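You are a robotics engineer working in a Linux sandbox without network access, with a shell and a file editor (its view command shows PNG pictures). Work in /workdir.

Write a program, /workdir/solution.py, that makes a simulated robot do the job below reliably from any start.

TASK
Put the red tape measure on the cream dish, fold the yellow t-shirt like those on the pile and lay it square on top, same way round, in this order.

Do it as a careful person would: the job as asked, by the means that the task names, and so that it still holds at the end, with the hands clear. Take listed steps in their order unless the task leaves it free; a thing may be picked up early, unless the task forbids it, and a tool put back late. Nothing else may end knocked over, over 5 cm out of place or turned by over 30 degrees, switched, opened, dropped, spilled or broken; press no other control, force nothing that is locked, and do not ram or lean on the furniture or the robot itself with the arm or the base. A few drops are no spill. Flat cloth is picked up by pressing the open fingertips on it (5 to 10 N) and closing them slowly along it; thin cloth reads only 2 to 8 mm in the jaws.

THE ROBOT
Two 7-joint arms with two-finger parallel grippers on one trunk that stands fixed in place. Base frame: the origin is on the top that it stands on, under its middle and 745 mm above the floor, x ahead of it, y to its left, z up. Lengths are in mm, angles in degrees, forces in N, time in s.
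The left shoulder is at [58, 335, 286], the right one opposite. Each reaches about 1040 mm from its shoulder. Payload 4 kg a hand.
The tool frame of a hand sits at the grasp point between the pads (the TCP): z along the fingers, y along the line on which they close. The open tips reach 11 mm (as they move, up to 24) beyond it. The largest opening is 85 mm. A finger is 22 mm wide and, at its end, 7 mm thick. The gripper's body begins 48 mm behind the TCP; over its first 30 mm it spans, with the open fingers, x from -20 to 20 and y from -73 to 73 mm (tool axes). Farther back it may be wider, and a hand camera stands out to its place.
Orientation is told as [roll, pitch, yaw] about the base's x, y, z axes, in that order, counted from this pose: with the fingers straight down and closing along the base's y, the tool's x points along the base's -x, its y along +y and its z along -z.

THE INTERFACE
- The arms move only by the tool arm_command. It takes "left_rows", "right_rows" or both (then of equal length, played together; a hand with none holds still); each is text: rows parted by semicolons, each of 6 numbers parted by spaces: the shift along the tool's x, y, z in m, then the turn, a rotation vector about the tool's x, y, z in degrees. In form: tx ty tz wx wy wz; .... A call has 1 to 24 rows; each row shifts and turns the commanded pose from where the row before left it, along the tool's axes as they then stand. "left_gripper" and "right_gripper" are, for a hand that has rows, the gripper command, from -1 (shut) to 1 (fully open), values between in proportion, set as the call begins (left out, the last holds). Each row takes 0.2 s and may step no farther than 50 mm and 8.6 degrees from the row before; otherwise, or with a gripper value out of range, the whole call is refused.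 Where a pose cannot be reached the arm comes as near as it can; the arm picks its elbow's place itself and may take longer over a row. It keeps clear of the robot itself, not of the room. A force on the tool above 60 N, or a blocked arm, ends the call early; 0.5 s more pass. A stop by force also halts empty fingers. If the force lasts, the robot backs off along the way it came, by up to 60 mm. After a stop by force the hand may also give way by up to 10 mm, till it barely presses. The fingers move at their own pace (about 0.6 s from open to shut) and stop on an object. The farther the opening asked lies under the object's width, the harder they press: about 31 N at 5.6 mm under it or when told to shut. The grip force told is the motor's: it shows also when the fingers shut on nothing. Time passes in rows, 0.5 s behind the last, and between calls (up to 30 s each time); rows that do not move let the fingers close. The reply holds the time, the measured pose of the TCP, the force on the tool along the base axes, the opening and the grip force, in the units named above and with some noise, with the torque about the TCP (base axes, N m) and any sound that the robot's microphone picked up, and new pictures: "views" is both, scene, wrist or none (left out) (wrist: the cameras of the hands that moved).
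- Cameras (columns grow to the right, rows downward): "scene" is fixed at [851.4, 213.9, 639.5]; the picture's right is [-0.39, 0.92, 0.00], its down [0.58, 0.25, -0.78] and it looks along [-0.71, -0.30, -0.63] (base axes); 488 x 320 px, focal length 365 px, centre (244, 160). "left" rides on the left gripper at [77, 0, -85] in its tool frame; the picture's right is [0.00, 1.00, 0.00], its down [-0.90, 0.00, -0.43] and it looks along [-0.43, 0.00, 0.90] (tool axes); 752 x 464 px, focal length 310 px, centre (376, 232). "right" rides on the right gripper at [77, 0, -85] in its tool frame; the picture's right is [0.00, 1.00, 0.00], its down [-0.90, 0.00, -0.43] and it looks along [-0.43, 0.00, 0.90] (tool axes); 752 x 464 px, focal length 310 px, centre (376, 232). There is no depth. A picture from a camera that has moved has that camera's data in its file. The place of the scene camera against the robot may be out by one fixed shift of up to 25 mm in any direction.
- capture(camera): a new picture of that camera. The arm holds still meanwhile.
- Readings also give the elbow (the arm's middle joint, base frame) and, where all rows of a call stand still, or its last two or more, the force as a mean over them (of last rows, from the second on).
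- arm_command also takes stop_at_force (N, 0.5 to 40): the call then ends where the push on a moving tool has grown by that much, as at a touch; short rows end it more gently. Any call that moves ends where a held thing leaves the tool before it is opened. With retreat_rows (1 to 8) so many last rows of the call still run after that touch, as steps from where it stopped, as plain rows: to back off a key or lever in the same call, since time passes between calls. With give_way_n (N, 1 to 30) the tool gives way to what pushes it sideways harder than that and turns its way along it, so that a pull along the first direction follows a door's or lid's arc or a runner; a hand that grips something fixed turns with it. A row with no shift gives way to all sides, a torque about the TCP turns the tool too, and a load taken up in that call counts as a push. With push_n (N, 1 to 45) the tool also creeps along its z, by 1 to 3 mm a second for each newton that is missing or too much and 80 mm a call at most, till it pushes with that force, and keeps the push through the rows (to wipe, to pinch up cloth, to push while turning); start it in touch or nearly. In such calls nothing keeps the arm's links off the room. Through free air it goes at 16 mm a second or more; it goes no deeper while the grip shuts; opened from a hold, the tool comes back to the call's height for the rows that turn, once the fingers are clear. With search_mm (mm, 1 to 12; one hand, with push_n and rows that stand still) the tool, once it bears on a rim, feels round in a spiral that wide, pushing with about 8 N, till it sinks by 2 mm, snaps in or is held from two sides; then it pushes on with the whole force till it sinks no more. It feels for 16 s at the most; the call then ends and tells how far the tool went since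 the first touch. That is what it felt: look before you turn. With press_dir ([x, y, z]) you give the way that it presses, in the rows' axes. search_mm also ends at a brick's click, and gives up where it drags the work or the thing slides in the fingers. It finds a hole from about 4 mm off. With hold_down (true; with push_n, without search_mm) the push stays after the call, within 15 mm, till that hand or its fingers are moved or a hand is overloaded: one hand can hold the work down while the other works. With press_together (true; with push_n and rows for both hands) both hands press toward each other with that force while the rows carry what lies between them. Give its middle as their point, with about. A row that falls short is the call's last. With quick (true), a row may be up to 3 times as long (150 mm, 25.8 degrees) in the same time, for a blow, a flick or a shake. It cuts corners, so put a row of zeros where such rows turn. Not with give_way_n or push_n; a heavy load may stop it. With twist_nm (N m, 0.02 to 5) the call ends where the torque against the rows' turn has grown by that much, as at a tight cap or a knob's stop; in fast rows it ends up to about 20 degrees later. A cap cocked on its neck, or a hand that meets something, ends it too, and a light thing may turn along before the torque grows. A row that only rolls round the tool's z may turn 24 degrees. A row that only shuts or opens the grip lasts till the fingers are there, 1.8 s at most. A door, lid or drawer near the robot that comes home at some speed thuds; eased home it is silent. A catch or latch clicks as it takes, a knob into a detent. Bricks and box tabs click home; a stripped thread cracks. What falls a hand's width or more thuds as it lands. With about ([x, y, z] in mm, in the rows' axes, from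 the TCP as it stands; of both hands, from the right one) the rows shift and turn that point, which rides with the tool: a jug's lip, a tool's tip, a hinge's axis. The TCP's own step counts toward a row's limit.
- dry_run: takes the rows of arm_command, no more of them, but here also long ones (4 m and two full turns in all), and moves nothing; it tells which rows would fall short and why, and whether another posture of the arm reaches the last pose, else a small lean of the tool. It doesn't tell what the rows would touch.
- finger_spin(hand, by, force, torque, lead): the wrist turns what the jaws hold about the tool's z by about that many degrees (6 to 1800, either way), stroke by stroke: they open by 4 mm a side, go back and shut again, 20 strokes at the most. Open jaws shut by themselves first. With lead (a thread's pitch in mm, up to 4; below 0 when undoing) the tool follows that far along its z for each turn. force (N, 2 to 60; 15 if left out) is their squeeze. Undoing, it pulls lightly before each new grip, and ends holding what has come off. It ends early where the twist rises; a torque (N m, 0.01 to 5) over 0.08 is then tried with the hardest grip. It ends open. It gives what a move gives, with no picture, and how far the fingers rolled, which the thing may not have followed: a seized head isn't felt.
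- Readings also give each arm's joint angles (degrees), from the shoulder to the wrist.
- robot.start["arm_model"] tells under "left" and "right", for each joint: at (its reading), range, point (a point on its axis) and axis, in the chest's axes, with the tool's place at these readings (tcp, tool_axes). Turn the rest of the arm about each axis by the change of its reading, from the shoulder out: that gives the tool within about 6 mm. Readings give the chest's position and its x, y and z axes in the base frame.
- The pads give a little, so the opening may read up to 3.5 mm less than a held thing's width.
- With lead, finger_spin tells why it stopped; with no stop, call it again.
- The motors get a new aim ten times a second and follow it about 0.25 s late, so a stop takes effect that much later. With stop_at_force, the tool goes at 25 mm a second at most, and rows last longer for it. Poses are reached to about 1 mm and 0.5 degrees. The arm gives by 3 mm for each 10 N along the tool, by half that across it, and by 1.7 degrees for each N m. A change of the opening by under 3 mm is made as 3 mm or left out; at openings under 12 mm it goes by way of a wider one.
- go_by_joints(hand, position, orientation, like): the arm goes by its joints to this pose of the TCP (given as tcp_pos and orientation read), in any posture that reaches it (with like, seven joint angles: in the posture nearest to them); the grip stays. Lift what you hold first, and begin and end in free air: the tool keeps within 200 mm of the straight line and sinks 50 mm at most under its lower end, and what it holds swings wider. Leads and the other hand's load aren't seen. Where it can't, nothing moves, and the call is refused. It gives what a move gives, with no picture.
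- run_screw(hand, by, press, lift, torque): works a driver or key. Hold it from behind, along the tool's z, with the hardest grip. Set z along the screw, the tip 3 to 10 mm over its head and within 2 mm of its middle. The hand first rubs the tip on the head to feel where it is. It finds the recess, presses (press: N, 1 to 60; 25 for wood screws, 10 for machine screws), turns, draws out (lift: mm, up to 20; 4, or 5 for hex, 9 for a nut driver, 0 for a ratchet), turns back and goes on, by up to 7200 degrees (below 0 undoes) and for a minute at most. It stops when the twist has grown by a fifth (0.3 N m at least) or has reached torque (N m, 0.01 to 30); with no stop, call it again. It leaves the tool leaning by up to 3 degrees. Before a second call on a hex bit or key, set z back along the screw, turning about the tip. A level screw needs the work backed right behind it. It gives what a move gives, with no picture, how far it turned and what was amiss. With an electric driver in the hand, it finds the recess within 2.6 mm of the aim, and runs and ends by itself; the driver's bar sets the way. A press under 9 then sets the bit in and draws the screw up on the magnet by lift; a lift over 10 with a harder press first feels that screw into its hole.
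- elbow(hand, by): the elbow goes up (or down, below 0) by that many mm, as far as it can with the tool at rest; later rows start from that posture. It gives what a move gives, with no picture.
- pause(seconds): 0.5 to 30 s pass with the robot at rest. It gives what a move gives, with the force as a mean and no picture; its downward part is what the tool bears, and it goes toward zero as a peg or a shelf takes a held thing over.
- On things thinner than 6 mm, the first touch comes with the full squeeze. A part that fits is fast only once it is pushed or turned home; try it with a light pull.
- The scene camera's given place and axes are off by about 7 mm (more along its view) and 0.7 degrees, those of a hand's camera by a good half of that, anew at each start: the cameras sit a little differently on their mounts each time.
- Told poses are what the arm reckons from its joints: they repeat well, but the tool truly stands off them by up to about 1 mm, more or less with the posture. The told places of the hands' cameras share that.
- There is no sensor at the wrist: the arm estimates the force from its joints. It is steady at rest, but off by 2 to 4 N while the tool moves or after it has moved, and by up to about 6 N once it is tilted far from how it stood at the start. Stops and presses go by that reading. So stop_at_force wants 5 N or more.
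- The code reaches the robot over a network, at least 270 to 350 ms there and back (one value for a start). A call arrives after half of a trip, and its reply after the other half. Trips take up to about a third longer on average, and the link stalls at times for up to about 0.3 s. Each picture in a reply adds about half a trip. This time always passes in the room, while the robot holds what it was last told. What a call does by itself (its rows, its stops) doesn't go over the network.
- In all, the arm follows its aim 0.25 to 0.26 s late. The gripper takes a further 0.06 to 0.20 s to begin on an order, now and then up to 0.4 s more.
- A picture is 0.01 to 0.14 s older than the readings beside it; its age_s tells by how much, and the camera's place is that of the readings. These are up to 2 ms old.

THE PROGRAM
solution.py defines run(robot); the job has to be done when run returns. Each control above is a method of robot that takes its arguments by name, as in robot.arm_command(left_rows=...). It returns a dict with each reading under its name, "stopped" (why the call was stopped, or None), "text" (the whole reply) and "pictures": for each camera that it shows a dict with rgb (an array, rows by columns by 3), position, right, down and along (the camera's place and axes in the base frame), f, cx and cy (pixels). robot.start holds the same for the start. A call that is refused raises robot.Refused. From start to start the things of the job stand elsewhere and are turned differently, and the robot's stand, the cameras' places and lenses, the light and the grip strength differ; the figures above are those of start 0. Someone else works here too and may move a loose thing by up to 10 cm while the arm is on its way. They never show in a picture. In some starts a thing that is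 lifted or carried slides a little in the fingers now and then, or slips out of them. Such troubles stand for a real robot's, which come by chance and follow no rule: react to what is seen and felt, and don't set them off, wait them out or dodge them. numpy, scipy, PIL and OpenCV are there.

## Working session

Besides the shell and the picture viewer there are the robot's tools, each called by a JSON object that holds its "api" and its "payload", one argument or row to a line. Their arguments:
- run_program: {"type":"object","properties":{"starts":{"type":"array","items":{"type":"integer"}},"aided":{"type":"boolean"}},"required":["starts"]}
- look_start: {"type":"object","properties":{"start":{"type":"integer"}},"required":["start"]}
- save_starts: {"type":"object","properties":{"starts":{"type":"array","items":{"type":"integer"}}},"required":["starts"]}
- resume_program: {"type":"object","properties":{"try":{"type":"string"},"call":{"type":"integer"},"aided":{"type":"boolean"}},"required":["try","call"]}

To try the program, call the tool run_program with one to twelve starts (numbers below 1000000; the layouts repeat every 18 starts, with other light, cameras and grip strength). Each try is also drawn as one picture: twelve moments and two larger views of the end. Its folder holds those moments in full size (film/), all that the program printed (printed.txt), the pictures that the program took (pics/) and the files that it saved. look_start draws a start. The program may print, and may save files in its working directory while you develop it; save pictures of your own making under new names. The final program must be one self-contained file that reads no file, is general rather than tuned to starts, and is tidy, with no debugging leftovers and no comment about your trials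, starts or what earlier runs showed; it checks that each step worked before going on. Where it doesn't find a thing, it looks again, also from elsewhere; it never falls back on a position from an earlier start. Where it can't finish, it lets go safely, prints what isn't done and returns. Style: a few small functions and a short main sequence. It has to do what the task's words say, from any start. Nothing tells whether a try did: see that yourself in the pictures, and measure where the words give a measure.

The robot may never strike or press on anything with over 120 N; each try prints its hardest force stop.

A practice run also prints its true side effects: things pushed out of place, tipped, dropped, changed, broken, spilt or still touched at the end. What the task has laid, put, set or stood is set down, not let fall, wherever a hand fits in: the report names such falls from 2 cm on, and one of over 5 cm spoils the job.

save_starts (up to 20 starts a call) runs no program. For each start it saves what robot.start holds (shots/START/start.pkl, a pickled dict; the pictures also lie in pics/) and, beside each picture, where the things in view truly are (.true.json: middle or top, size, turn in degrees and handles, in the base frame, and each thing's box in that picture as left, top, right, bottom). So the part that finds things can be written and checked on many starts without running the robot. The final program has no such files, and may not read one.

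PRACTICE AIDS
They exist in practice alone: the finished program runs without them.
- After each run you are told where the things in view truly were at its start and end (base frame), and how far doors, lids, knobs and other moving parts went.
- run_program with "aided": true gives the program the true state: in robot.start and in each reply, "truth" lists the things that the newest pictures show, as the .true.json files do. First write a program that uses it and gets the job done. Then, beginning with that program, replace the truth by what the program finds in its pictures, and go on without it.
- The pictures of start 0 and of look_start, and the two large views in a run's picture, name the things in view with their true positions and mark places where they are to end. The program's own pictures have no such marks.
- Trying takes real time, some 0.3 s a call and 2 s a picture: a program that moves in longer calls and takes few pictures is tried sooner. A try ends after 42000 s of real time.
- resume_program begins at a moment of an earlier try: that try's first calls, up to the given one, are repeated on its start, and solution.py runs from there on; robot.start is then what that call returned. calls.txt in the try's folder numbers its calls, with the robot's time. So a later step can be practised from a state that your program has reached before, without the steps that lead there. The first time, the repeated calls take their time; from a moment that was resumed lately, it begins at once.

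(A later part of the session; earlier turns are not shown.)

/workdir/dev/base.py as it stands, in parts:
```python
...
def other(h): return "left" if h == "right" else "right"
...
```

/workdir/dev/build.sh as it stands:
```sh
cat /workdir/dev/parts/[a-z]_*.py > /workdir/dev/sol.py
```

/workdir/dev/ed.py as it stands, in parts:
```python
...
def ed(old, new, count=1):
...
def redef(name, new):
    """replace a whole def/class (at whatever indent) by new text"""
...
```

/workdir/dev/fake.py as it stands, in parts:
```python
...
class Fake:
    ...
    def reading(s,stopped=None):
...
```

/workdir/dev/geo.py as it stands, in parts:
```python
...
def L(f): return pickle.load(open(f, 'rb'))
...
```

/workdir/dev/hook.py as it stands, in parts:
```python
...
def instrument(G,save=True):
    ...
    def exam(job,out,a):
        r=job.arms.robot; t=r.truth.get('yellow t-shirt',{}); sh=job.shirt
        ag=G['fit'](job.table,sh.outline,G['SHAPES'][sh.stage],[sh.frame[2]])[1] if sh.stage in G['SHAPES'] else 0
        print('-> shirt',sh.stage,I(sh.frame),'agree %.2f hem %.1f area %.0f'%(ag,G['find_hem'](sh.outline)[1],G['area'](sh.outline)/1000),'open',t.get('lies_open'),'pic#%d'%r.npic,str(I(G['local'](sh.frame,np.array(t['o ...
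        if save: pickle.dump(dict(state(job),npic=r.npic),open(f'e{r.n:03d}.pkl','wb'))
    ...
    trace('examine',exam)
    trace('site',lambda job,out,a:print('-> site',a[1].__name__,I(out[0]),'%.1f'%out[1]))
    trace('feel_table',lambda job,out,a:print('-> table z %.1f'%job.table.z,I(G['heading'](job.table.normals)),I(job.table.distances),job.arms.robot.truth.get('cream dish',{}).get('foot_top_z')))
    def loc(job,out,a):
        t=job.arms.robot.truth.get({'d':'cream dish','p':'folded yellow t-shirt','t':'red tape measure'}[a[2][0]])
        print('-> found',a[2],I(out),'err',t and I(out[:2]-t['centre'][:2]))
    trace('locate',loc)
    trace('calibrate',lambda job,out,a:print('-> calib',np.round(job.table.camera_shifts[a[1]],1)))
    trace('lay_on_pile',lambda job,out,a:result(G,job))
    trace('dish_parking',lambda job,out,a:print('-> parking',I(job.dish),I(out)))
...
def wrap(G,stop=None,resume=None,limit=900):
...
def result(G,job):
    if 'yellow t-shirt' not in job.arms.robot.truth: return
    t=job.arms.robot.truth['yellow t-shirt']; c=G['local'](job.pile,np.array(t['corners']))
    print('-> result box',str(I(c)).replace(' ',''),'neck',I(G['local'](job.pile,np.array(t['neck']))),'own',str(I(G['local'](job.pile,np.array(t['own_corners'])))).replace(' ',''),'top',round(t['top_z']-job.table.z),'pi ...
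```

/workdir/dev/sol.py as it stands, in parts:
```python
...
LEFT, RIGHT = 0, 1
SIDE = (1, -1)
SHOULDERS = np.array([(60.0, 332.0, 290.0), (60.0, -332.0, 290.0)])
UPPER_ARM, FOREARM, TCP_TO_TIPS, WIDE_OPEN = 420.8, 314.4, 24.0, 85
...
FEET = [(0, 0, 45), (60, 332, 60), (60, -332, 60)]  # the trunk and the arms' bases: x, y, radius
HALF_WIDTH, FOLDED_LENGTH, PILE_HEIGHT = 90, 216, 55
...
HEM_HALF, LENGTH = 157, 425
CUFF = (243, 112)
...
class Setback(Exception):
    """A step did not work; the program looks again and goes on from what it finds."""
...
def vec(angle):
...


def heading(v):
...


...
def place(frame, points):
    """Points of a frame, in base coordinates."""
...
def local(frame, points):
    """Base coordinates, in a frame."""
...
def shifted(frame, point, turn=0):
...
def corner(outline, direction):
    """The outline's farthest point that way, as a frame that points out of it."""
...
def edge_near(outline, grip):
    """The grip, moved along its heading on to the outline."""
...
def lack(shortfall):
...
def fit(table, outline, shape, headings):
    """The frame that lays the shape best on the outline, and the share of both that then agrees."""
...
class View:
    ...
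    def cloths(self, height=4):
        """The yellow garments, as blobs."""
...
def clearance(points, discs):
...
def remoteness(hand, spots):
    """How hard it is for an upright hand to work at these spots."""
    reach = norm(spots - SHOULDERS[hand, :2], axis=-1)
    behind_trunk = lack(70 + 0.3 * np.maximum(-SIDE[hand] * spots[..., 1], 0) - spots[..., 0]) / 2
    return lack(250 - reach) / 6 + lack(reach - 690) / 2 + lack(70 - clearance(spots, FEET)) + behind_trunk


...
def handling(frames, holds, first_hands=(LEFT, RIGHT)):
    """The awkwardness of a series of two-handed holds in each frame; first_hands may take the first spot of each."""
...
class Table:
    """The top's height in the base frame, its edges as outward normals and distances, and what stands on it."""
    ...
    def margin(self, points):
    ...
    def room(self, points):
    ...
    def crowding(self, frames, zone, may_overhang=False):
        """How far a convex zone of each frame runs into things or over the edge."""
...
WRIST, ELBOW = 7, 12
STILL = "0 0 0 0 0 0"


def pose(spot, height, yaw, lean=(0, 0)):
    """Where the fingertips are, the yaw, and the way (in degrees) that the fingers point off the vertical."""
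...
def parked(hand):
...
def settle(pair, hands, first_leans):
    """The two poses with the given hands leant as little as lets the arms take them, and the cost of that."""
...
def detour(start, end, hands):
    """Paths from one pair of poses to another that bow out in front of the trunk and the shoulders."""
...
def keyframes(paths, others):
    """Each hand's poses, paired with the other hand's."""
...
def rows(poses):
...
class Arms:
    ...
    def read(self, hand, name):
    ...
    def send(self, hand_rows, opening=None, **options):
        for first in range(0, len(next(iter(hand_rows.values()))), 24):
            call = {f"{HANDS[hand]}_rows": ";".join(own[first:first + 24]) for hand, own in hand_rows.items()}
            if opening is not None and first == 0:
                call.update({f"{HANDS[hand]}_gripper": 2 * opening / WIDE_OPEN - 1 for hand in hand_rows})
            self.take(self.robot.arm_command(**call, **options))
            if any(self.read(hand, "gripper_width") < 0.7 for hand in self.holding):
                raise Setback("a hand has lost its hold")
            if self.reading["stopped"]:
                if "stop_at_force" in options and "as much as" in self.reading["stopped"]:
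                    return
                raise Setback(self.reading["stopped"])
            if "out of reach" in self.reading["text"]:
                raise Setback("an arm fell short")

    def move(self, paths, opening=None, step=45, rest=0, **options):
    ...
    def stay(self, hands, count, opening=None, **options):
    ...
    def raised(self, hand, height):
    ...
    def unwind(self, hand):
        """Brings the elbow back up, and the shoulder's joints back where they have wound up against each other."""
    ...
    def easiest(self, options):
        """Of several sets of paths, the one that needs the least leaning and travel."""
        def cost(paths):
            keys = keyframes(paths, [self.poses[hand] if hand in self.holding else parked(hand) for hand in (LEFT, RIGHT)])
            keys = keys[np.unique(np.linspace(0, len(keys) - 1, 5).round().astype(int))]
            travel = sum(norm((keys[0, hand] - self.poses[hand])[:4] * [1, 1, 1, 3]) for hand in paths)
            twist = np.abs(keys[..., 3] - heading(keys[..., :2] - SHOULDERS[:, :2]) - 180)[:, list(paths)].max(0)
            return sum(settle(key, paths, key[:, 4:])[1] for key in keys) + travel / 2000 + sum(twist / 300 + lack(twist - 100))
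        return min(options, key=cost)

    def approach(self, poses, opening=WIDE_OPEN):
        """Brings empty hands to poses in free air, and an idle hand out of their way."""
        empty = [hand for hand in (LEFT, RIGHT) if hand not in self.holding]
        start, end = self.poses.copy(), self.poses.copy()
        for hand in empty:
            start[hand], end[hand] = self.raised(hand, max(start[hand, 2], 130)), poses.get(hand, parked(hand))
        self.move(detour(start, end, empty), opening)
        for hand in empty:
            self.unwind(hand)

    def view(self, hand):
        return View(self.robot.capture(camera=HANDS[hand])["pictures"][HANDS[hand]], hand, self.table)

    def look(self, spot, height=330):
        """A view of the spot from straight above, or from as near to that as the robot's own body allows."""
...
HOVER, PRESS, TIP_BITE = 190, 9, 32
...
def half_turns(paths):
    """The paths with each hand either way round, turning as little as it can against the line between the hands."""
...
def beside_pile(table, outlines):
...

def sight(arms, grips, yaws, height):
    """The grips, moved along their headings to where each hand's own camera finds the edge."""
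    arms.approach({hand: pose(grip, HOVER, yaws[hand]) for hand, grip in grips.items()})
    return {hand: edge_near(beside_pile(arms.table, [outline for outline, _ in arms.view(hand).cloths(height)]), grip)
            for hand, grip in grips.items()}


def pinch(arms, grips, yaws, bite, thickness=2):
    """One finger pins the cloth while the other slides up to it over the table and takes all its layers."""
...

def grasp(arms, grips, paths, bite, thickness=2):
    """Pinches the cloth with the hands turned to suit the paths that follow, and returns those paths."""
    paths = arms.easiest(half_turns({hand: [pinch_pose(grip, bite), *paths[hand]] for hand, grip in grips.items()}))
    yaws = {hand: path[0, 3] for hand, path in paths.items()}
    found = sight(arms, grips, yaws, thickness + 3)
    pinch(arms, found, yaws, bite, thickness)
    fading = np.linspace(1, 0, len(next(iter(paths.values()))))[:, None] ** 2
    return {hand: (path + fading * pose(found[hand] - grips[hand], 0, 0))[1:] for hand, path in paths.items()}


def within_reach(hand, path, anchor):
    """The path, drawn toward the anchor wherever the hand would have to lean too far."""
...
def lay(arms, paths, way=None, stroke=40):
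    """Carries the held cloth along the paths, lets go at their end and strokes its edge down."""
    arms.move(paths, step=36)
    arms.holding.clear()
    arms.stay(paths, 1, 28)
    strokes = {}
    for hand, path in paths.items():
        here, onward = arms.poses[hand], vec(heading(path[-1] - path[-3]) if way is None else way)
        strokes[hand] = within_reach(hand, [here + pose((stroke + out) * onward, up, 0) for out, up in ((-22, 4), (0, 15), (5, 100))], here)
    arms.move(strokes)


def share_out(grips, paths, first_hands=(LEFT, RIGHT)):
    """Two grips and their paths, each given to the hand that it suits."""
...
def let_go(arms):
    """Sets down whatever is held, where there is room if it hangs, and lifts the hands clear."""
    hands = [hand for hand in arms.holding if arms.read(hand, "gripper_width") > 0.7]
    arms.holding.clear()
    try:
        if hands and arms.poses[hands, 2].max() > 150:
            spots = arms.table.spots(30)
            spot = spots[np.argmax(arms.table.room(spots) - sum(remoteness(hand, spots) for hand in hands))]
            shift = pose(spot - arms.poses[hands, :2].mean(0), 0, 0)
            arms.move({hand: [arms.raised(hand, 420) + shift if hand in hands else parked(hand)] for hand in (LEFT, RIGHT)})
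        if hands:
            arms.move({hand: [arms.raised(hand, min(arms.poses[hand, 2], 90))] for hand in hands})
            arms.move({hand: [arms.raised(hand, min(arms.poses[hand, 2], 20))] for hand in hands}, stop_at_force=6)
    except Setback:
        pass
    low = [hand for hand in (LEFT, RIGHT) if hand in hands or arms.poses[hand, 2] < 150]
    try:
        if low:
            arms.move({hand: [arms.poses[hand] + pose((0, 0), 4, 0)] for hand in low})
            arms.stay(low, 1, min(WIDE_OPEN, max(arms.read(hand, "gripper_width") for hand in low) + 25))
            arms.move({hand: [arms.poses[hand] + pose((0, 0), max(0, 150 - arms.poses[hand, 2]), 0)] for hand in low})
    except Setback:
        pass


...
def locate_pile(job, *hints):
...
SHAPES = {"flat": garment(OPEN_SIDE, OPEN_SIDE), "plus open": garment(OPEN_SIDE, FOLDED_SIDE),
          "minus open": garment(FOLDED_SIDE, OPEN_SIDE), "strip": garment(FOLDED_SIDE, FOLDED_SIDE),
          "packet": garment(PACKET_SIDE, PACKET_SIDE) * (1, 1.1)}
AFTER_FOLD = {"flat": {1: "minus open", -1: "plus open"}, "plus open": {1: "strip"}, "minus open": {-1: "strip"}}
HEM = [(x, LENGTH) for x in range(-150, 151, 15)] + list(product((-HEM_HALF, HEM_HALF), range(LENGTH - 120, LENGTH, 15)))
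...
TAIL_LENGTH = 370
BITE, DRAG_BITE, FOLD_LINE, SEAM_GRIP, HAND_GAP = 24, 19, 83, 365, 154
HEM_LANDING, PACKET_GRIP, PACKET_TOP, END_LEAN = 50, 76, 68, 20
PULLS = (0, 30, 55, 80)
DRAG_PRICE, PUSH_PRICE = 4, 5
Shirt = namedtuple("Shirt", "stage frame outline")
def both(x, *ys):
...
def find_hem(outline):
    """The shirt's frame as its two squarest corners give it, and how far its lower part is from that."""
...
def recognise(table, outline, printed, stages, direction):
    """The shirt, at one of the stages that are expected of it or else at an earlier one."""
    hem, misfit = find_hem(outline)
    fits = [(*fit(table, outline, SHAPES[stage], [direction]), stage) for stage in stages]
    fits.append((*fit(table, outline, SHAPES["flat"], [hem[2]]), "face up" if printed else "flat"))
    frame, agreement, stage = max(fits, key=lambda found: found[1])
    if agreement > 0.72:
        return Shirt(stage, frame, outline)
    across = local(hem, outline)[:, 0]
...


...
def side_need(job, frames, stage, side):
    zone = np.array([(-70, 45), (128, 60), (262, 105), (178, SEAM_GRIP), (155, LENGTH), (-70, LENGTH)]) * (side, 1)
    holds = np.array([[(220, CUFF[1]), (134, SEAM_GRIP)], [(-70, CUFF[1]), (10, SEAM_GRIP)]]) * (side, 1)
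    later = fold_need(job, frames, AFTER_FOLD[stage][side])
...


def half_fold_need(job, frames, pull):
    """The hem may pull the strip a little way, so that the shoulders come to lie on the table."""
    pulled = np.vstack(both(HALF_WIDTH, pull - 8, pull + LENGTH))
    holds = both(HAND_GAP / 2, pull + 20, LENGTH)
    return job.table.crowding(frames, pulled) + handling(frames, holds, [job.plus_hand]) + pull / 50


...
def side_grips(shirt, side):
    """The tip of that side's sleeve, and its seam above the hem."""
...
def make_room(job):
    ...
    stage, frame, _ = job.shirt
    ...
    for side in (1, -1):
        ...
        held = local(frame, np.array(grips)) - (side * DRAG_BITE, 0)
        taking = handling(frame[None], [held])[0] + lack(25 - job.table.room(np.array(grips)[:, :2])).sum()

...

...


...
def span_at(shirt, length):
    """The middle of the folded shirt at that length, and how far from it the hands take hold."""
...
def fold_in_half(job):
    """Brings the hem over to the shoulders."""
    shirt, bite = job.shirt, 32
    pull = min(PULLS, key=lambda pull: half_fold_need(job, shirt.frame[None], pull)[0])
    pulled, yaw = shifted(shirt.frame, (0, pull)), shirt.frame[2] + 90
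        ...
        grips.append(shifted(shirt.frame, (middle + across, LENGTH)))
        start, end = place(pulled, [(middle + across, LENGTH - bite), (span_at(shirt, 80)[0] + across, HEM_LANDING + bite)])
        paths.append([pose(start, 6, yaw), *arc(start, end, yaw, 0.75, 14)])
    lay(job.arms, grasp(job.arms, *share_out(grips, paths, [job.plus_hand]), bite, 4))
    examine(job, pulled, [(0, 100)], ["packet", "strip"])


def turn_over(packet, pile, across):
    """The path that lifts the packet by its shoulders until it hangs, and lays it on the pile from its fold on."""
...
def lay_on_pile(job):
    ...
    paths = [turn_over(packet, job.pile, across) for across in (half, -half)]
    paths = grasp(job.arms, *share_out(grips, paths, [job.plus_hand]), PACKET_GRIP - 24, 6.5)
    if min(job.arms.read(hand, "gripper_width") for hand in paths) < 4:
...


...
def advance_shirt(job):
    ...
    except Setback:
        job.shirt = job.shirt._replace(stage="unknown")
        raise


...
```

View /workdir/dev/v.png

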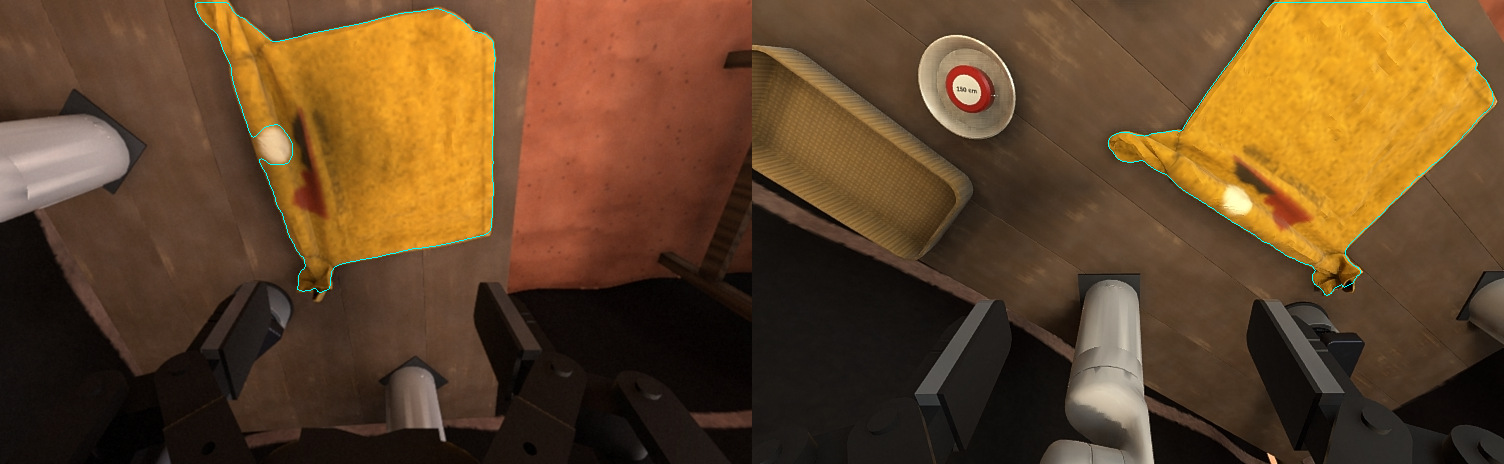

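```bash
cd /workdir/dev
python3 - <<'E'
from ed import *
redef('find_hem','''def find_hem(outline, expected):
    """The shirt's frame as its two squarest corners give it, and how far its lower part is from that."""
    tree, found = cKDTree(outline), []
    for direction in range(0, 360, 10):
        plus, minus = corner(outline, direction - 45), corner(outline, direction + 45)
        frame = shifted(np.array([*(plus + minus)[:2] / 2, heading(plus - minus) + 90]), (0, -LENGTH))
        found.append((frame, tree.query(place(frame, HEM))[0].mean()))
    return min(found, key=lambda hem: hem[1] + min(abs(wrap(hem[0][2] - expected)) / 10, 8))
''')
ed('hem, misfit = find_hem(outline)','hem, misfit = find_hem(outline, direction)')
ed('SHAPES["flat"], [hem[2]])','SHAPES["flat"], [direction, hem[2]])')
redef('parked','''def parked(hand, other=(0, 0), most=45):
    """Out of the way, and farther round the more the other hand comes over to this side."""
    swing = SIDE[hand] * np.clip(SIDE[hand] * other[1] / 6 - 10, 15, most)
    return pose(SHOULDERS[hand, :2] + 360 * vec(swing), 340, 180 + swing)
''')
E
grep -n "parked" parts/*.py; cat ed.py; sed -i "s/G\['find_hem'\](sh.outline)/G['find_hem'](sh.outline,sh.frame[2])/" hook.py; cat fake.py; cat t7.py
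```

```text
parts/d_arms.py:18:def parked(hand, other=(0, 0), most=45):
parts/d_arms.py:202:            keys = keyframes(paths, [self.poses[hand] if hand in self.holding else parked(hand) for hand in (LEFT, RIGHT)])
parts/d_arms.py:214:            start[hand], end[hand] = self.raised(hand, max(start[hand, 2], 130)), poses.get(hand, parked(hand))
parts/e_cloth.py:73:        return settle(keyframes({hand: [station]}, [parked(LEFT), parked(RIGHT)])[0], [hand], np.zeros(4))[1]
parts/e_cloth.py:122:            arms.move({hand: [arms.raised(hand, 420) + shift if hand in hands else parked(hand)] for hand in (LEFT, RIGHT)})
parts/g_shirt.py:125:    parked_cost, home_cost = (sum(cost for _, cost in sites(dish)) for dish in (spots[best], job.dish))
parts/g_shirt.py:126:    return spots[best] if parked_cost + pushing[best] + PUSH_PRICE < home_cost else job.dish
import glob
def ed(old, new, count=1):
    hits=[f for f in glob.glob('/workdir/dev/parts/*.py') if old in open(f).read()]
    assert len(hits)==1 and open(hits[0]).read().count(old)==count, (hits, old[:70])
    s=open(hits[0]).read(); open(hits[0],'w').write(s.replace(old,new))
def redef(name, new):
    """replace a whole def/class (at whatever indent) by new text"""
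    import re
    hits=[]
    for f in glob.glob('/workdir/dev/parts/*.py'):
        s=open(f).read()
        for m in re.finditer(r'^( *)(def|class) %s\b.*\n(?:\n*\1 +.*\n)*'%name,s,re.M): hits.append((f,s,m))
    assert len(hits)==1,(name,len(hits))
    f,s,m=hits[0]; new=new.lstrip('\n'); rest=s[m.end():]
    open(f,'w').write(s[:m.start()]+new+(rest if new else rest.lstrip('\n')))
# kinematic fake: runs the cloth steps with ideal perception, reports costs / setbacks
import pickle,sys,glob,time,traceback; sys.path.insert(0,'/workdir/dev')
import sol, hook; from sol import *; from geo import L, truth
I=hook.I
class Fake:
    class Refused(Exception): pass
    def __init__(s):
        s.p={'left':np.array([320,420,340.]),'right':np.array([320,-420,340.])}; s.R={h:Rotation.from_euler('z',180,degrees=True).as_matrix()@FINGERS_DOWN for h in HANDS}; s.w={h:85 for h in HANDS}; s.t=0; s.start=s.reading(); s.lean=0
    def reading(s,stopped=None):
        d={'stopped':stopped,'text':''}
        for h in HANDS: d.update({h+'_tcp_pos':s.p[h].copy(),h+'_orientation':Rotation.from_matrix(s.R[h]@FINGERS_DOWN).as_euler('xyz',degrees=True),h+'_gripper_width':max(s.w[h],7),h+'_joint angles':np.zeros(7),h+'_wrist_force':np.zeros(3)})
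        return d
    def arm_command(s,**k):
        rs={h:np.array([[float(x) for x in r.split()] for r in k[h+'_rows'].split(';')]) for h in HANDS if h+'_rows' in k}; s.t+=0.85
        for i in range(len(next(iter(rs.values())))):
            for h,r in rs.items():
                assert len(r)<=24 and norm(r[i,:3])<=.05 and norm(r[i,3:])<=8.6,r[i]
                s.p[h]+=s.R[h]@r[i,:3]*1000; s.R[h]=s.R[h]@Rotation.from_rotvec(r[i,3:],degrees=True).as_matrix(); s.lean=max(s.lean,np.degrees(np.arccos(min(1,-s.R[h][2,2]))))
                if h+'_gripper' in k: assert abs(k[h+'_gripper'])<=1; s.w[h]=(k[h+'_gripper']+1)*42.5
            s.t+=0.2
            if 'stop_at_force' in k and len(rs)==2 and norm(s.p['left']-s.p['right'])>450: return s.reading('as much as')
        return s.reading()
def main(st):
    job=Job(Fake()); hook.restore(vars(sol),job,st); job.arms.take(job.arms.robot.start); Arms.unwind=lambda *a:None
    return job
last={}
def site_(job,need,f=sol.site):
    out=f(job,need); last[need.__name__]=out[0]; log.append(f'{need.__name__[:-5]}{I(out[0])}:{out[1]:.0f}'.replace(' ','')); return out
class V:
    def cloths(s,h=0): return [(resample(place(last['tail_need'],[(0,400),(60,300),(0,100),(-60,300)]),2),None)]
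def examine_(job,frame,spots=((0,110),(0,350)),stages=()):
    for sp in spots: job.arms.look(place(frame,sp))
    st=stages[0] if stages else 'hem out' if len(spots)==1 else 'flat'
    job.shirt=Shirt(st,frame,resample(place(frame,SHAPES.get(st,SHAPES['flat'])),2))
sol.site=site_; sol.examine=examine_; Arms.view=lambda s,h:V(); sol.locate_pile=lambda job,*a:job.arms.look(a[0]); sol.edge_near=lambda o,g:g; sol.shift_dish=lambda job,g:log.append('dish')
def wrapstep(n):
    f=getattr(sol,n)
    def g(job,*a):
        r=job.arms.robot; r.lean=0; t=r.t; out=f(job,*a)
        if out is not False: log.append(f'{n}({r.t-t:.0f}s,L{r.lean:.0f})')
        return out
    setattr(sol,n,g)
for n in 'draw_out lay_by_sleeves lay_flat make_room fold_side fold_in_half lay_on_pile'.split(): wrapstep(n)
if __name__=='__main__':
  for s in map(int,sys.argv[1:]):
    fs=sorted(glob.glob(f'/workdir/runs/*_start{s}/s*_move_tape.pkl'))
    if not fs: continue
    log=[]; t0=time.time(); job=main(L(fs[-1]))
    from geo import P,pics
    job.table.things['tape']=[(*truth(s)['red tape measure']['centre'][:2],26)]; job.table.things.pop('clutter',0); job.table.find_clutter([View(P(f),int('right' in f),job.table) for f in pics(fs[-1].split('/')[-2])[1:9]]); del job.table.things['tape'],job.table.things['shirt']
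    try:
        job.home=job.dish; park=job.parking=dish_parking(job); log=[f'clutter{len(job.table.things.get("clutter",[]))} park{I(job.dish)}>{I(park)}']; job.dish=park; job.table.things['dish']=[(*park,56)]; pickle.dump((vars(job.table),job.home,last),open(f'/tmp/fk{s}.pkl','wb'))
        for i in range(12):
            if advance_shirt(job): break
    except Setback as e: log.append('SETBACK '+str(e)+' '+str([f'{f.name}:{f.lineno}' for f in traceback.extract_tb(e.__traceback__) if 'sol' in f.filename]))
    print(s,'t=%.0f cpu=%.0f'%(job.arms.robot.t,time.time()-t0),*log,flush=True)
import sys; sys.path.insert(0,'/workdir/dev')
from sol import *
from geo import *
for a in "025_3:e85,e104 025_9:e98,e118 025_15:e74,e94 025_17:e112,e132 025_2:e155,e172,e192 025_5:e133,e158,e178 025_6:e120,e138,e157,e175 025_9:e163,e194 025_17:e161,e178".split():
    run,items=a.split(':'); run=run.replace('_','_start')
    for it in items.split(','):
        st=L(f'/workdir/runs/{run}/e{int(it[1:]):03d}.pkl'); t=Table(); vars(t).update(st['table']); stage,f,ol=st['shirt']
        hem,m=find_hem(ol); x=local(hem,ol)[:,0]
        print(run[9:],it,stage,'->',recognise(t,ol,False,[],0).stage,'%.0f %.0f a%.0f flat %.2f strip %.2f'%(x.min(),x.max(),area(ol)/1000,fit(t,ol,SHAPES['flat'],[hem[2]])[1],fit(t,ol,SHAPES['strip'],range(0,360,90))[1]))
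```

```bash
cd /workdir/dev && python3 - <<'E'
from ed import *
ed('''            keys = keyframes(paths, [self.poses[hand] if hand in self.holding else parked(hand) for hand in (LEFT, RIGHT)])
''','''            first = next(iter(paths.values()))[0]
            keys = keyframes(paths, [self.poses[hand] if hand in self.holding else parked(hand, first) for hand in (LEFT, RIGHT)])
''')
ed('''            return sum(settle(key, paths, key[:, 4:])[1] for key in keys) + travel / 2000 + sum(twist / 300 + lack(twist - 100))
''','''            leaning = sum(settle(key, paths, key[:, 4:])[1] * (1 if key[:, 2].min() > 0 else 3) for key in keys)
            nearness = lack(230 - norm(keys[:, LEFT, :2] - keys[:, RIGHT, :2], axis=1).min()) / 20
            return leaning + nearness + travel / 2000 + sum(twist / 300 + lack(twist - 100))
''')
redef('approach','''    def approach(self, poses, opening=WIDE_OPEN):
        """Brings empty hands to poses in free air, and an idle hand out of their way."""
        empty = [hand for hand in (LEFT, RIGHT) if hand not in self.holding]
        start, end = self.poses.copy(), self.poses.copy()
        for hand in empty:
            start[hand] = self.raised(hand, max(start[hand, 2], 130))
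            end[hand] = poses[hand] if hand in poses else parked(hand, *poses.values())
        paths = detour(start, end, empty)
        swing = np.abs(heading(end[:, :2] - SHOULDERS[:, :2]) - heading(start[:, :2] - SHOULDERS[:, :2])).max()
        for leg in np.split(np.arange(6), [3, 4][:int(swing // 40)]):
            self.move({hand: path[leg] for hand, path in paths.items()}, opening)
            for hand in empty:
                self.unwind(hand)
''')
ed('[parked(LEFT), parked(RIGHT)])[0]','[parked(1 - hand, (0, -1000 * SIDE[hand]), 80)] * 2)[0]')
ed('else parked(hand)] for hand in (LEFT, RIGHT)})','else parked(hand, spot)] for hand in (LEFT, RIGHT)})')
ed('''                if "stop_at_force" in options and "as much as" in self.reading["stopped"]:
                    return
''','''                if any(option in options and words in self.reading["stopped"] for option, words in HARMLESS_STOPS):
                    return
''')
ed('''STILL = "0 0 0 0 0 0"
''','''STILL = "0 0 0 0 0 0"
HARMLESS_STOPS = [("stop_at_force", "as much as"), ("push_n", "left the tool")]
''')
ed('''    low = [hand for hand in (LEFT, RIGHT) if hand in hands or arms.poses[hand, 2] < 150]
    try:
        if low:
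            arms.move({hand: [arms.poses[hand] + pose((0, 0), 4, 0)] for hand in low})
            arms.stay(low, 1, min(WIDE_OPEN, max(arms.read(hand, "gripper_width") for hand in low) + 25))
            arms.move({hand: [arms.poses[hand] + pose((0, 0), max(0, 150 - arms.poses[hand, 2]), 0)] for hand in low})
    except Setback:
        pass
''','''    for hand in np.argsort(-arms.poses[:, 2]):
        with suppress(Setback):
            arms.move({hand: [arms.poses[hand] + pose((0, 0), 4, 0)]})
            arms.stay([hand], 1, min(WIDE_OPEN, arms.read(hand, "gripper_width") + 25))
            rise = max(20, 150 - arms.poses[hand, 2])
            arms.move({hand: [arms.poses[hand] + pose(aside, rise, 0) for aside in ((0, 0), (40, 50 * SIDE[hand]))]})
''')
ed('''    arms.holding.clear()
    try:
        if hands and''','''    arms.holding.clear()
    with suppress(Setback):
        if hands and''')
ed('''stop_at_force=6)
    except Setback:
        pass
''','''stop_at_force=6)
''')
redef('sight','''def sight(arms, grips, yaws, height):
    """The grips, moved along their headings to where each hand's own camera finds the edge, or to where the trunk leaves room."""
    arms.approach({hand: pose(grip, HOVER, yaws[hand]) for hand, grip in grips.items()})
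    edges = {hand: edge_near(beside_pile(arms.table, [outline for outline, _ in arms.view(hand).cloths(height)]), grip)
             for hand, grip in grips.items()}
    return {hand: shifted(edge, (0, np.clip(clearance(edge, FEET) - 66, -14, 0))) for hand, edge in edges.items()}
''')
redef('pinch','''def pinch(arms, grips, yaws, bite, thickness=2, brush=0):
    """One finger pins the cloth while the other slides up to it over the table and takes all its layers.

    Coming down, the inner finger can brush a raised edge outward, so that it ends between the two.
    """
    def jaws(hand, width, height=0):
        tilt = -vec(grips[hand][2]) * min(np.degrees(np.arctan2(thickness, width + 7)), 2.5 * thickness)
        return pose(place(grips[hand], (0, width / 2 - bite - min(brush, height))), thickness / 2 + height, yaws[hand], tilt)

    spare = np.clip(min(arms.table.room(grip[:2]) for grip in grips.values()) - 16, 9, 20)
    widths = np.r_[np.linspace(min(bite + spare, 80), 26, 2 + (bite > 27)), 0]
    arms.move({hand: [jaws(hand, widths[0], height) for height in (90, 28, 14, 7, 1)] for hand in grips}, widths[0])
    arms.stay(grips, 3, push_n=PRESS)
    for wider, width in zip(widths, widths[1:]):
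        steps = {hand: arms.poses[hand] + np.linspace(0, jaws(hand, max(width, thickness)) - jaws(hand, wider), 2) for hand in grips}
        arms.send({hand: rows(step) + [STILL] for hand, step in steps.items()}, width, push_n=PRESS)
    arms.holding.update(grips)
    if any(arms.read(hand, "gripper_width") < 0.7 for hand in grips):
        raise Setback("the fingers shut on nothing")
''')
ed('def grasp(arms, grips, paths, bite, thickness=2):','def grasp(arms, grips, paths, bite, thickness=2, brush=0):')
ed('pinch(arms, found, yaws, bite, thickness)','pinch(arms, found, yaws, bite, thickness, brush)')
ed('+ lack(70 - clearance(spots, FEET)) + behind_trunk','+ 3 * lack(68 - clearance(spots, FEET)) + behind_trunk')
ed('holds = np.array([[(220, CUFF[1]), (134, SEAM_GRIP)], [(-70, CUFF[1]), (10, SEAM_GRIP)]]) * (side, 1)','holds = np.array([[CUFF, (HEM_HALF, SEAM_GRIP)], [(-70, CUFF[1]), (10, SEAM_GRIP)]]) * (side, 1)')
ed('taking = handling(frame[None], [held])[0]','taking = handling(frame[None], [local(frame, np.array(grips))])[0]')
ed('''    pulled = np.vstack(both(HALF_WIDTH, pull - 8, pull + LENGTH))
    holds = both(HAND_GAP / 2, pull + 20, LENGTH)
    return job.table.crowding(frames, pulled) + handling''','''    pulled = np.vstack(both(HALF_WIDTH, pull - 12, pull + LENGTH - 20))
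    holds = both(HAND_GAP / 2, pull + 20, LENGTH + max(pull - HEM_BITE, 0))
    return 2 * job.table.crowding(frames, pulled) + handling''')
ed('''HAND_GAP = 24, 19, 83, 365, 154
HEM_LANDING, PACKET_GRIP, PACKET_TOP, END_LEAN = 50, 76, 68, 20''','''HAND_GAP = 24, 19, 83, 365, 142
HEM_BITE, HEM_LANDING, HEM_STROKE, PACKET_GRIP, PACKET_TOP, END_LEAN = 28, 50, 60, 84, 68, 25''')
ed('shirt, bite = job.shirt, 32\n','shirt = job.shirt\n')
ed('LENGTH - bite), (span_at(shirt, 80)[0] + across, HEM_LANDING + bite)])','LENGTH - HEM_BITE), (span_at(shirt, 80)[0] + across, HEM_LANDING + HEM_BITE)])')
ed('[job.plus_hand]), bite, 4))','[job.plus_hand]), HEM_BITE, 4), stroke=HEM_STROKE)')
ed('PACKET_GRIP - 24, 6.5)','PACKET_GRIP - 22, 6.5, brush=14)')
E
bash build.sh; cd /workdir; python3 - <<'E'
import sys; sys.path.insert(0,'dev')
from sol import *
from geo import *
for run,e,d,pr in (('22',113,330,1),('23',139,234,0),('27',111,230,0),('23',154,234,0),('27',126,230,0),('23',106,324,1),('25',115,0,1)):
    st=L(f'runs/036_start{run}/e{e:03d}.pkl'); t=Table(); vars(t).update(st['table']); stage,f,ol=st['shirt']
    r=recognise(t,ol,pr,[],d); print(run,e,stage,f.round(),'->',r.stage,r.frame.round(),'%.1f'%find_hem(ol,d)[1],[round(fit(t,ol,SHAPES['flat'],[h])[1],2) for h in (d,f[2])])
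for run,a,b in (('20',168,182),('31',168,182),('18',165,180),('19',188,203),('21',152,165),('33',153,167)):
    A,B=[L(f'runs/036_start{run}/e{e:03d}.pkl') for e in (a,b)]; t=Table(); vars(t).update(A['table'])
    print(run,'moved',local(A['shirt'][1],B['shirt'][1]).round(),'margins',t.margin(place(A['shirt'][1],[(77,0),(-77,0)])).round(),t.margin(place(B['shirt'][1],[(77,0),(-77,0)])).round(),'neck',local(B['shirt'][1],np.array(B['truth']['yellow t-shirt']['neck'])).round())
E
```

```text
22 113 hem out [576. -73. 151.] -> hem out [110. 198. -37.] 8.2 [np.float64(0.57), np.float64(0.42)]
23 139 flat [ 304. -287.   77.] -> flat [473.  95. 232.] 19.7 [np.float64(0.81), np.float64(0.73)]
27 111 flat [ 314. -291.   77.] -> flat [501.  77. 228.] 21.3 [np.float64(0.98), np.float64(0.73)]
23 154 flat [434. 126. 230.] -> flat [434. 126. 230.] 5.3 [np.float64(0.8), np.float64(0.81)]
27 126 flat [460.  89. 224.] -> flat [460.  89. 224.] 4.9 [np.float64(1.0), np.float64(1.0)]
23 106 hem out [ 77. 145. -37.] -> hem out [ 77. 145. -37.] 4.7 [np.float64(0.49), np.float64(0.49)]
25 115 crumpled [ 482. -139.  197.] -> crumpled [ 482. -139.  197.] 12.6 [np.float64(0.29), np.float64(0.22)]
20 moved [-6. 18.] margins [12. -4.] [28. 14.] neck [-10.   7.]
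31 moved [-4. 63.] margins [-62. -66.] [ 1. -4.] neck [-7.  9.]
18 moved [-3. 19.] margins [ 9. 10.] [28. 29.] neck [2. 4.]
19 moved [-1. 42.] margins [ -4. -31.] [37. 11.] neck [28. 16.]
21 moved [ 8. 19.] margins [13. 20.] [35. 35.] neck [2. 7.]
33 moved [-6. 74.] margins [-11. -52.] [57. 20.] neck [-1.  6.]
```

```bash
cd /workdir; python3 - <<'E'
import sys; sys.path.insert(0,'dev')
from sol import *
from geo import *
for run in '18 19 20 21 28 31 33 35'.split():
    o=[]
    for f in sorted(glob.glob(f'runs/036_start{run}/e*.pkl')):
        B=L(f)
        if B['shirt'][0] in SHAPES: o.append('%s %s%s'%(f[-8:-4],B['shirt'][0][:5],local(B['shirt'][1],np.array(B['truth']['yellow t-shirt']['neck'])).round().astype(int)))
    print(run,*o[:6])
E
R=300 python3 dev/ex.py 4 1.5 036_19:e098,e128,e146,e160,e174,e188 036_33:e109,e153
```

```text
18 e119 flat[-2  5] e134 minus[0 1] e148 strip[-3 -7] e165 strip[0 2] e180 packe[2 4]
19 e146 flat[15 21] e160 minus[28 16] e174 minus[24 18] e188 strip[23 15] e203 packe[28 16]
20 e110 flat[ 2 13] e125 minus[10  9] e139 minus[3 8] e153 strip[-10   2] e168 strip[-2  4] e182 packe[-10   7]
21 e122 flat[ 1 12] e136 minus[8 8] e152 strip[4 7] e165 packe[2 7] e184 packe[ 7 10]
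28 e113 flat[8 3] e130 minus[26  0] e146 minus[14  8] e160 strip[9 4] e174 strip[9 6] e187 packe[14  3]
31 e124 flat[ 3 12] e139 plus [-6  8] e153 strip[-2  4] e168 strip[-1 35] e182 packe[-7  9]
33 e109 flat[-2 15] e123 minus[ 2 12] e139 strip[-11   7] e153 strip[-1 13] e167 packe[-1  6]
35 e124 flat[ 2 14] e138 plus [ 1 16] e152 strip[12  8] e165 packe[11  8]
```

View /workdir/dev/v.png

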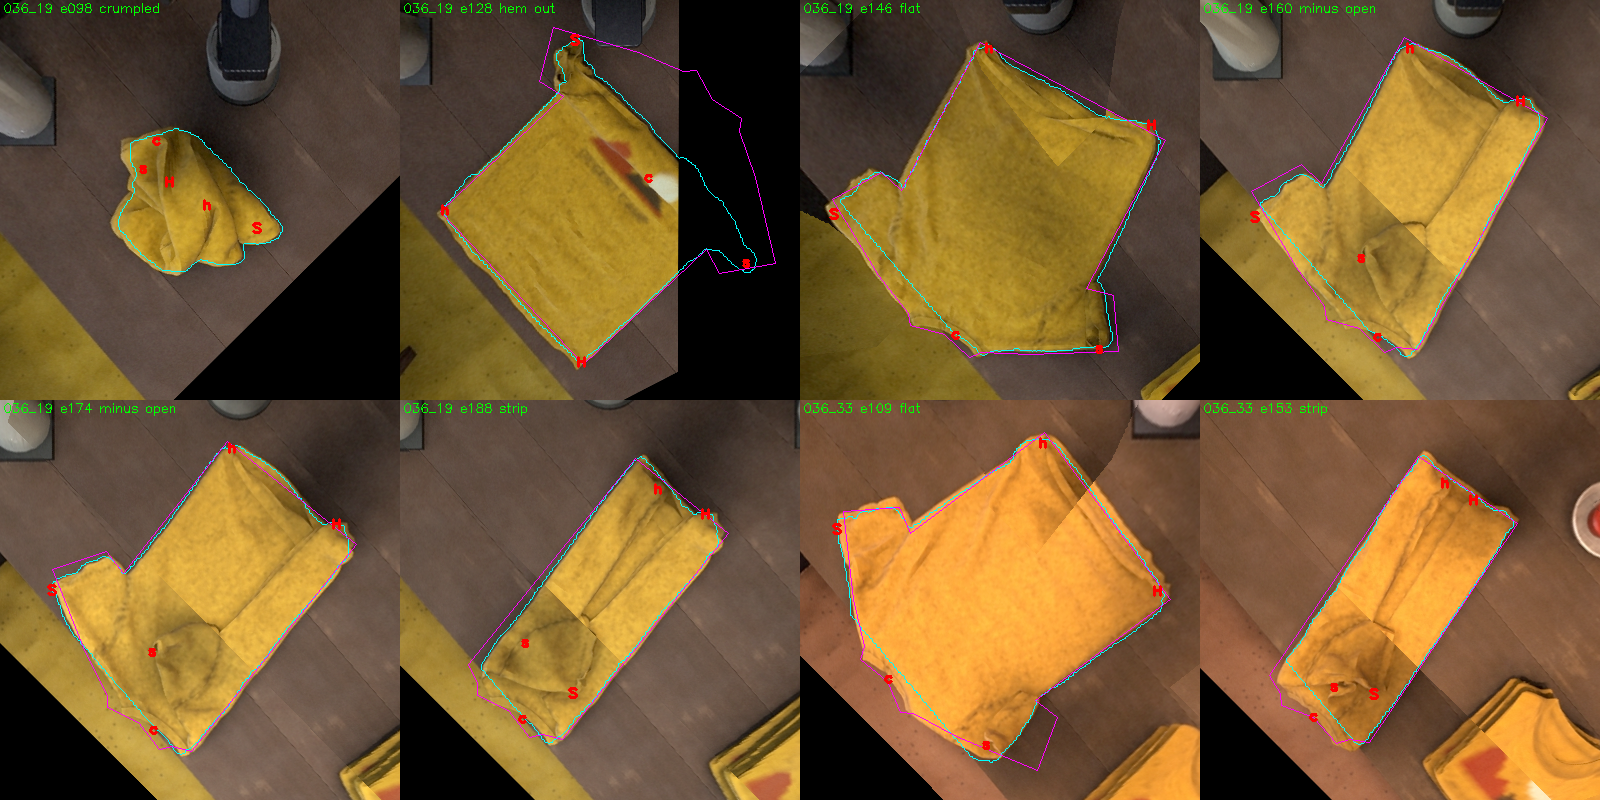

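```bash
cd /workdir; cat > dev/t10.py <<'E'
# where the side folds land, in the frame before the fold
import sys; sys.path.insert(0,'/workdir/dev')
from sol import *
from geo import *
for d in sorted(glob.glob(f'/workdir/runs/{sys.argv[1]}_start*')):
    E=[L(f) for f in sorted(glob.glob(d+'/e*.pkl'))]
    for A,B in zip(E,E[1:]):
        a,b=A['shirt'][0],B['shirt'][0]
        if a in AFTER_FOLD and b in AFTER_FOLD[a].values():
            side=[k for k,v in AFTER_FOLD[a].items() if v==b][0]; f=A['shirt'][1]; x,y=local(f,B['shirt'][2]).T; x=x*side
            nk=[(local(f,np.array(S['truth']['yellow t-shirt']['neck']))*(side,1)).round().astype(int) for S in (A,B)]
            g=(local(f,np.array(side_grips(Shirt(*A['shirt']),side)))*(side,1)).round().astype(int).tolist()
            t=Table(); vars(t).update(A['table'])
            print(d[-3:],a[:4],side,'neck',*nk,'grips',g,'edge',[int(x[np.abs(y-k)<12].max(initial=0)) for k in (45,110,240,365,405)],'other',[int(x[np.abs(y-k)<12].min(initial=0)) for k in (45,110,240,365)],'margin',int(t.margin(f[:2])))
E
python3 dev/t10.py 036
```

```text
t18 flat 1 neck [-2  5] [0 7] grips [[240, 112], [160, 365]] edge [89, 89, 84, 82, 79] other [-172, -242, -161, -164] margin 0
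t18 minu -1 neck [0 1] [1 2] grips [[240, 118], [155, 365]] edge [90, 87, 85, 88, 87] other [-90, -91, -91, -88] margin 6
t19 flat 1 neck [15 21] [16 22] grips [[226, 114], [159, 366]] edge [77, 76, 84, 85, 84] other [-84, -232, -158, -158] margin -18
t19 minu -1 neck [-24  18] [-23  18] grips [[229, 105], [158, 366]] edge [77, 79, 82, 87, 86] other [-86, -89, -88, -93] margin -21
t20 flat 1 neck [ 2 13] [ 4 14] grips [[249, 107], [162, 362]] edge [83, 82, 81, 78, 77] other [-162, -255, -159, -165] margin -14
t20 minu -1 neck [-3  8] [-4  8] grips [[255, 121], [157, 365]] edge [71, 75, 79, 88, 88] other [-90, -92, -91, -90] margin -1
t21 flat 1 neck [ 1 12] [ 3 13] grips [[244, 114], [159, 365]] edge [83, 83, 81, 79, 78] other [-160, -221, -163, -162] margin 9
t21 minu -1 neck [-8  8] [-6 10] grips [[220, 129], [152, 366]] edge [86, 82, 81, 82, 83] other [-89, -88, -89, -87] margin 13
t28 flat 1 neck [8 3] [8 4] grips [[247, 120], [160, 365]] edge [77, 75, 72, 81, 84] other [-71, -98, -150, -161] margin 49
t28 minu -1 neck [-14   8] [-13   8] grips [[240, 108], [158, 365]] edge [80, 80, 85, 86, 85] other [-87, -87, -88, -92] margin 256
t31 flat -1 neck [-3 12] [-1 11] grips [[238, 100], [159, 365]] edge [84, 82, 81, 86, 87] other [-177, -215, -159, -159] margin -32
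t31 plus 1 neck [-6  8] [-16   9] grips [[211, 92], [156, 366]] edge [75, 75, 76, 82, 82] other [-99, -96, -88, -90] margin -29
t33 flat 1 neck [-2 15] [-2 16] grips [[186, 111], [161, 365]] edge [82, 82, 81, 78, 77] other [-154, -238, -162, -161] margin -29
t33 minu -1 neck [-2 12] [-2 11] grips [[233, 103], [148, 367]] edge [77, 76, 77, 88, 87] other [-88, -88, -90, -88] margin -25
t35 flat -1 neck [-2 14] [-2 14] grips [[216, 108], [164, 364]] edge [88, 86, 89, 86, 86] other [-162, -236, -160, -158] margin 208
t35 plus 1 neck [ 1 16] [-5 16] grips [[235, 114], [154, 364]] edge [71, 75, 77, 80, 78] other [-101, -104, -102, -94] margin 208
```

```bash
cd /workdir/dev && python3 - <<'E'
from ed import *
ed('= 24, 19, 83, 365, 142','= 24, 19, 86, 365, 142')
ed('both(HALF_WIDTH, pull - 12, pull + LENGTH - 20)','both(HALF_WIDTH, max(pull - 12, 0) - 12, pull + LENGTH - 20)')
ed('PULLS = (0, 30, 55, 80)','PULLS = (0, 35, 60, 85)')
redef('lay_on_pile','''def hangs_folded(arms, packet):
    """Whether the hands have all of the packet, so that nothing of it trails on the table."""
    cloth = np.vstack([outline for hand in (LEFT, RIGHT) for outline, _ in arms.view(hand).cloths(30)] or [packet[:2]])
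    x, y = (local(packet, cloth[clearance(cloth, arms.table.things["pile"]) > 50]) - local(packet, arms.poses.mean(0))).T
    print("HANG", np.round(np.percentile(y[np.abs(x) < 150], [0, 3, 97, 100])))
    return True


def pat_down(job):
    """Presses the folded shirt flat at its fold and at its shoulders."""
    arms, spots = job.arms, place(job.pile, [(x, y) for y in PATS for x in (-22, 22)])
    options = [choice for hand in (LEFT, RIGHT) for choice in half_turns({hand: [pose(spot, 115, job.pile[2]) for spot in spots]})]
    (hand, path), = arms.easiest(options).items()
    arms.approach({hand: pose(path[0], 140, path[0, 3])})
    for station in path:
        arms.move({hand: [arms.raised(hand, 115), station, pose(station, 80, station[3])]})
        arms.move({hand: [pose(station, 40, station[3])]}, step=5, stop_at_force=6)


def lay_on_pile(job):
    """Takes hem and shoulders together, and turns the packet face up as it goes down on the pile."""
    locate_pile(job, place(job.pile, (0, FOLDED_LENGTH / 2)))
    middle, half = span_at(job.shirt, PACKET_GRIP)
    packet = shifted(job.shirt.frame, (middle, 0))
    grips = [shifted(packet, (across, 22), 180) for across in (half, -half)]
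    paths = [turn_over(packet, job.pile, across) for across in (half, -half)]
    paths = grasp(job.arms, *share_out(grips, paths, [job.plus_hand]), PACKET_GRIP - 20, 6.5, brush=14)
    for hand, path in paths.items():
        path[7:] = within_reach(hand, path[7:], path[-1])
    job.arms.move({hand: path[:7] for hand, path in paths.items()}, step=32)
    hangs_folded(job.arms, packet)
    job.arms.move({hand: path[7:8] for hand, path in paths.items()}, step=32)
    lay(job.arms, {hand: path[8:] for hand, path in paths.items()}, job.pile[2] + 180, stroke=PACKET_GRIP)
    job.arms.look(place(job.pile, (0, FOLDED_LENGTH / 2)), 380)
    pat_down(job)
    job.arms.look(place(job.pile, (0, FOLDED_LENGTH / 2)), 380)
    return True
''')
ed('PULLS = (0, 35, 60, 85)','PULLS = (0, 35, 60, 85)\nPATS = (200, 50)')
E
sed -i "s/    trace('lay_on_pile',lambda job,out,a:result(G,job))/    trace('lay_on_pile',lambda job,out,a:result(G,job))\n    pd=G['pat_down']; G['pat_down']=lambda job:(result(G,job),pd(job))/" hook.py
sed -i "s/    t=job.arms.robot.truth\['yellow t-shirt'\]; c=G/    job.arms.robot.capture(camera='scene'); t=job.arms.robot.truth['yellow t-shirt']; c=G/" hook.py
sed -i "s/sol.site=site_;/sol.site=site_; sol.hangs_folded=lambda *a:True;/" fake.py
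bash build.sh; (python3 fake.py 0 1 2 3 4 5 6 7 > /tmp/f1.txt 2>&1 &  python3 fake.py 8 9 10 11 13 14 15 16 17 > /tmp/f2.txt 2>&1; wait); cat /tmp/f1.txt /tmp/f2.txt | sed -E 's/\([0-9]+s,/(/g; s/clutter[0-9]+ //; s/tail\[[^ ]* //'
```

```text
0 t=220 cpu=9 park[343, 208]>[510, 495] dish draw_out(L17) hem_out[147,267,320]:0 lay_by_sleeves(L9) flat[509,211,212]:3 lay_flat(L30) fold_side(L11) fold_side(L6) fold_in_half(L19) lay_on_pile(L36)
1 t=238 cpu=13 park[330, 226]>[465, 435] dish draw_out(L11) hem_out[83,183,326]:0 lay_by_sleeves(L17) flat[488,-166,130]:5 lay_flat(L30) fold_side(L5) make_room(L8) fold_side(L14) fold_in_half(L18) dish lay_on_pile(L27)
2 t=245 cpu=14 park[433, 381]>[433, 381] dish draw_out(L13) hem_out[67,175,328]:0 lay_by_sleeves(L13) flat[424,-174,116]:5 lay_flat(L28) fold_side(L5) make_room(L8) fold_side(L15) fold_in_half(L17) dish lay_on_pile(L27)
3 t=220 cpu=12 park[349, 139]>[300, 450] dish draw_out(L9) hem_out[71,183,329]:0 lay_by_sleeves(L16) flat[492,-150,130]:5 lay_flat(L28) fold_side(L5) fold_side(L24) fold_in_half(L17) lay_on_pile(L27)
4 t=245 cpu=13 park[310, 270]>[405, 495] dish draw_out(L11) hem_out[78,207,331]:0 lay_by_sleeves(L20) flat[504,-90,135]:5 lay_flat(L23) fold_side(L17) make_room(L9) fold_side(L6) fold_in_half(L24) dish lay_on_pile(L28)
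5 t=264 cpu=13 park[325, 48]>[225, 375] dish draw_out(L11) hem_out[38,159,328]:7 lay_by_sleeves(L19) flat[485,83,230]:13 lay_flat(L23) fold_side(L16) make_room(L16) fold_side(L8) fold_in_half(L18) lay_on_pile(L38)
6 t=218 cpu=10 park[391, 437]>[391, 437] dish draw_out(L16) hem_out[147,223,320]:0 lay_by_sleeves(L12) flat[521,183,212]:1 lay_flat(L29) fold_side(L11) fold_side(L6) fold_in_half(L19) dish lay_on_pile(L40)
7 t=297 cpu=13 park[40, 174]>[40, 174] dish draw_out(L11) hem_out[-50,-270,0]:51 lay_by_sleeves(L20) flat[335,-223,103]:66 lay_flat(L28) fold_side(L17) make_room(L22) fold_side(L13) make_room(L11) fold_in_half(L17) lay_on_pile(L53)
9 t=301 cpu=16 park[257, 248]>[375, 525] dish draw_out(L21) hem_out[99,267,329]:0 lay_by_sleeves(L21) flat[513,-59,136]:6 lay_flat(L22) fold_side(L17) make_room(L10) fold_side(L7) make_room(L10) make_room(L7) fold_in_half(L12) dish lay_on_pile(L38)
10 t=288 cpu=13 park[38, 196]>[38, 196] dish draw_out(L10) hem_out[-22,-330,3]:3 lay_by_sleeves(L10) flat[396,162,249]:17 lay_flat(L25) fold_side(L15) make_room(L13) fold_side(L8) make_room(L8) fold_in_half(L18) lay_on_pile(L40)
11 t=237 cpu=15 park[327, 184]>[435, 495] dish draw_out(L17) hem_out[107,223,326]:0 lay_by_sleeves(L9) flat[484,-134,132]:5 lay_flat(L26) fold_side(L5) make_room(L8) fold_side(L10) fold_in_half(L20) lay_on_pile(L31)
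13 t=296 cpu=15 park[347, 125]>[480, 540] dish draw_out(L17) hem_out[135,319,317]:0 lay_by_sleeves(L8) flat[504,-86,135]:6 lay_flat(L23) fold_side(L13) make_room(L9) fold_side(L7) make_room(L9) make_room(L8) fold_in_half(L16) lay_on_pile(L40)
15 t=298 cpu=15 park[309, 457]>[309, 457] dish draw_out(L14) hem_out[135,339,317]:0 lay_by_sleeves(L14) flat[505,-79,134]:6 lay_flat(L23) fold_side(L17) make_room(L10) fold_side(L6) make_room(L10) make_room(L10) fold_in_half(L12) dish lay_on_pile(L38)
17 t=252 cpu=12 park[506, -161]>[506, -161] dish draw_out(L5) hem_out[102,246,-15]:0 lay_by_sleeves(L8) flat[239,291,310]:5 lay_flat(L11) fold_side(L6) make_room(L10) fold_side(L5) fold_in_half(L10) dish lay_on_pile(L48)
```

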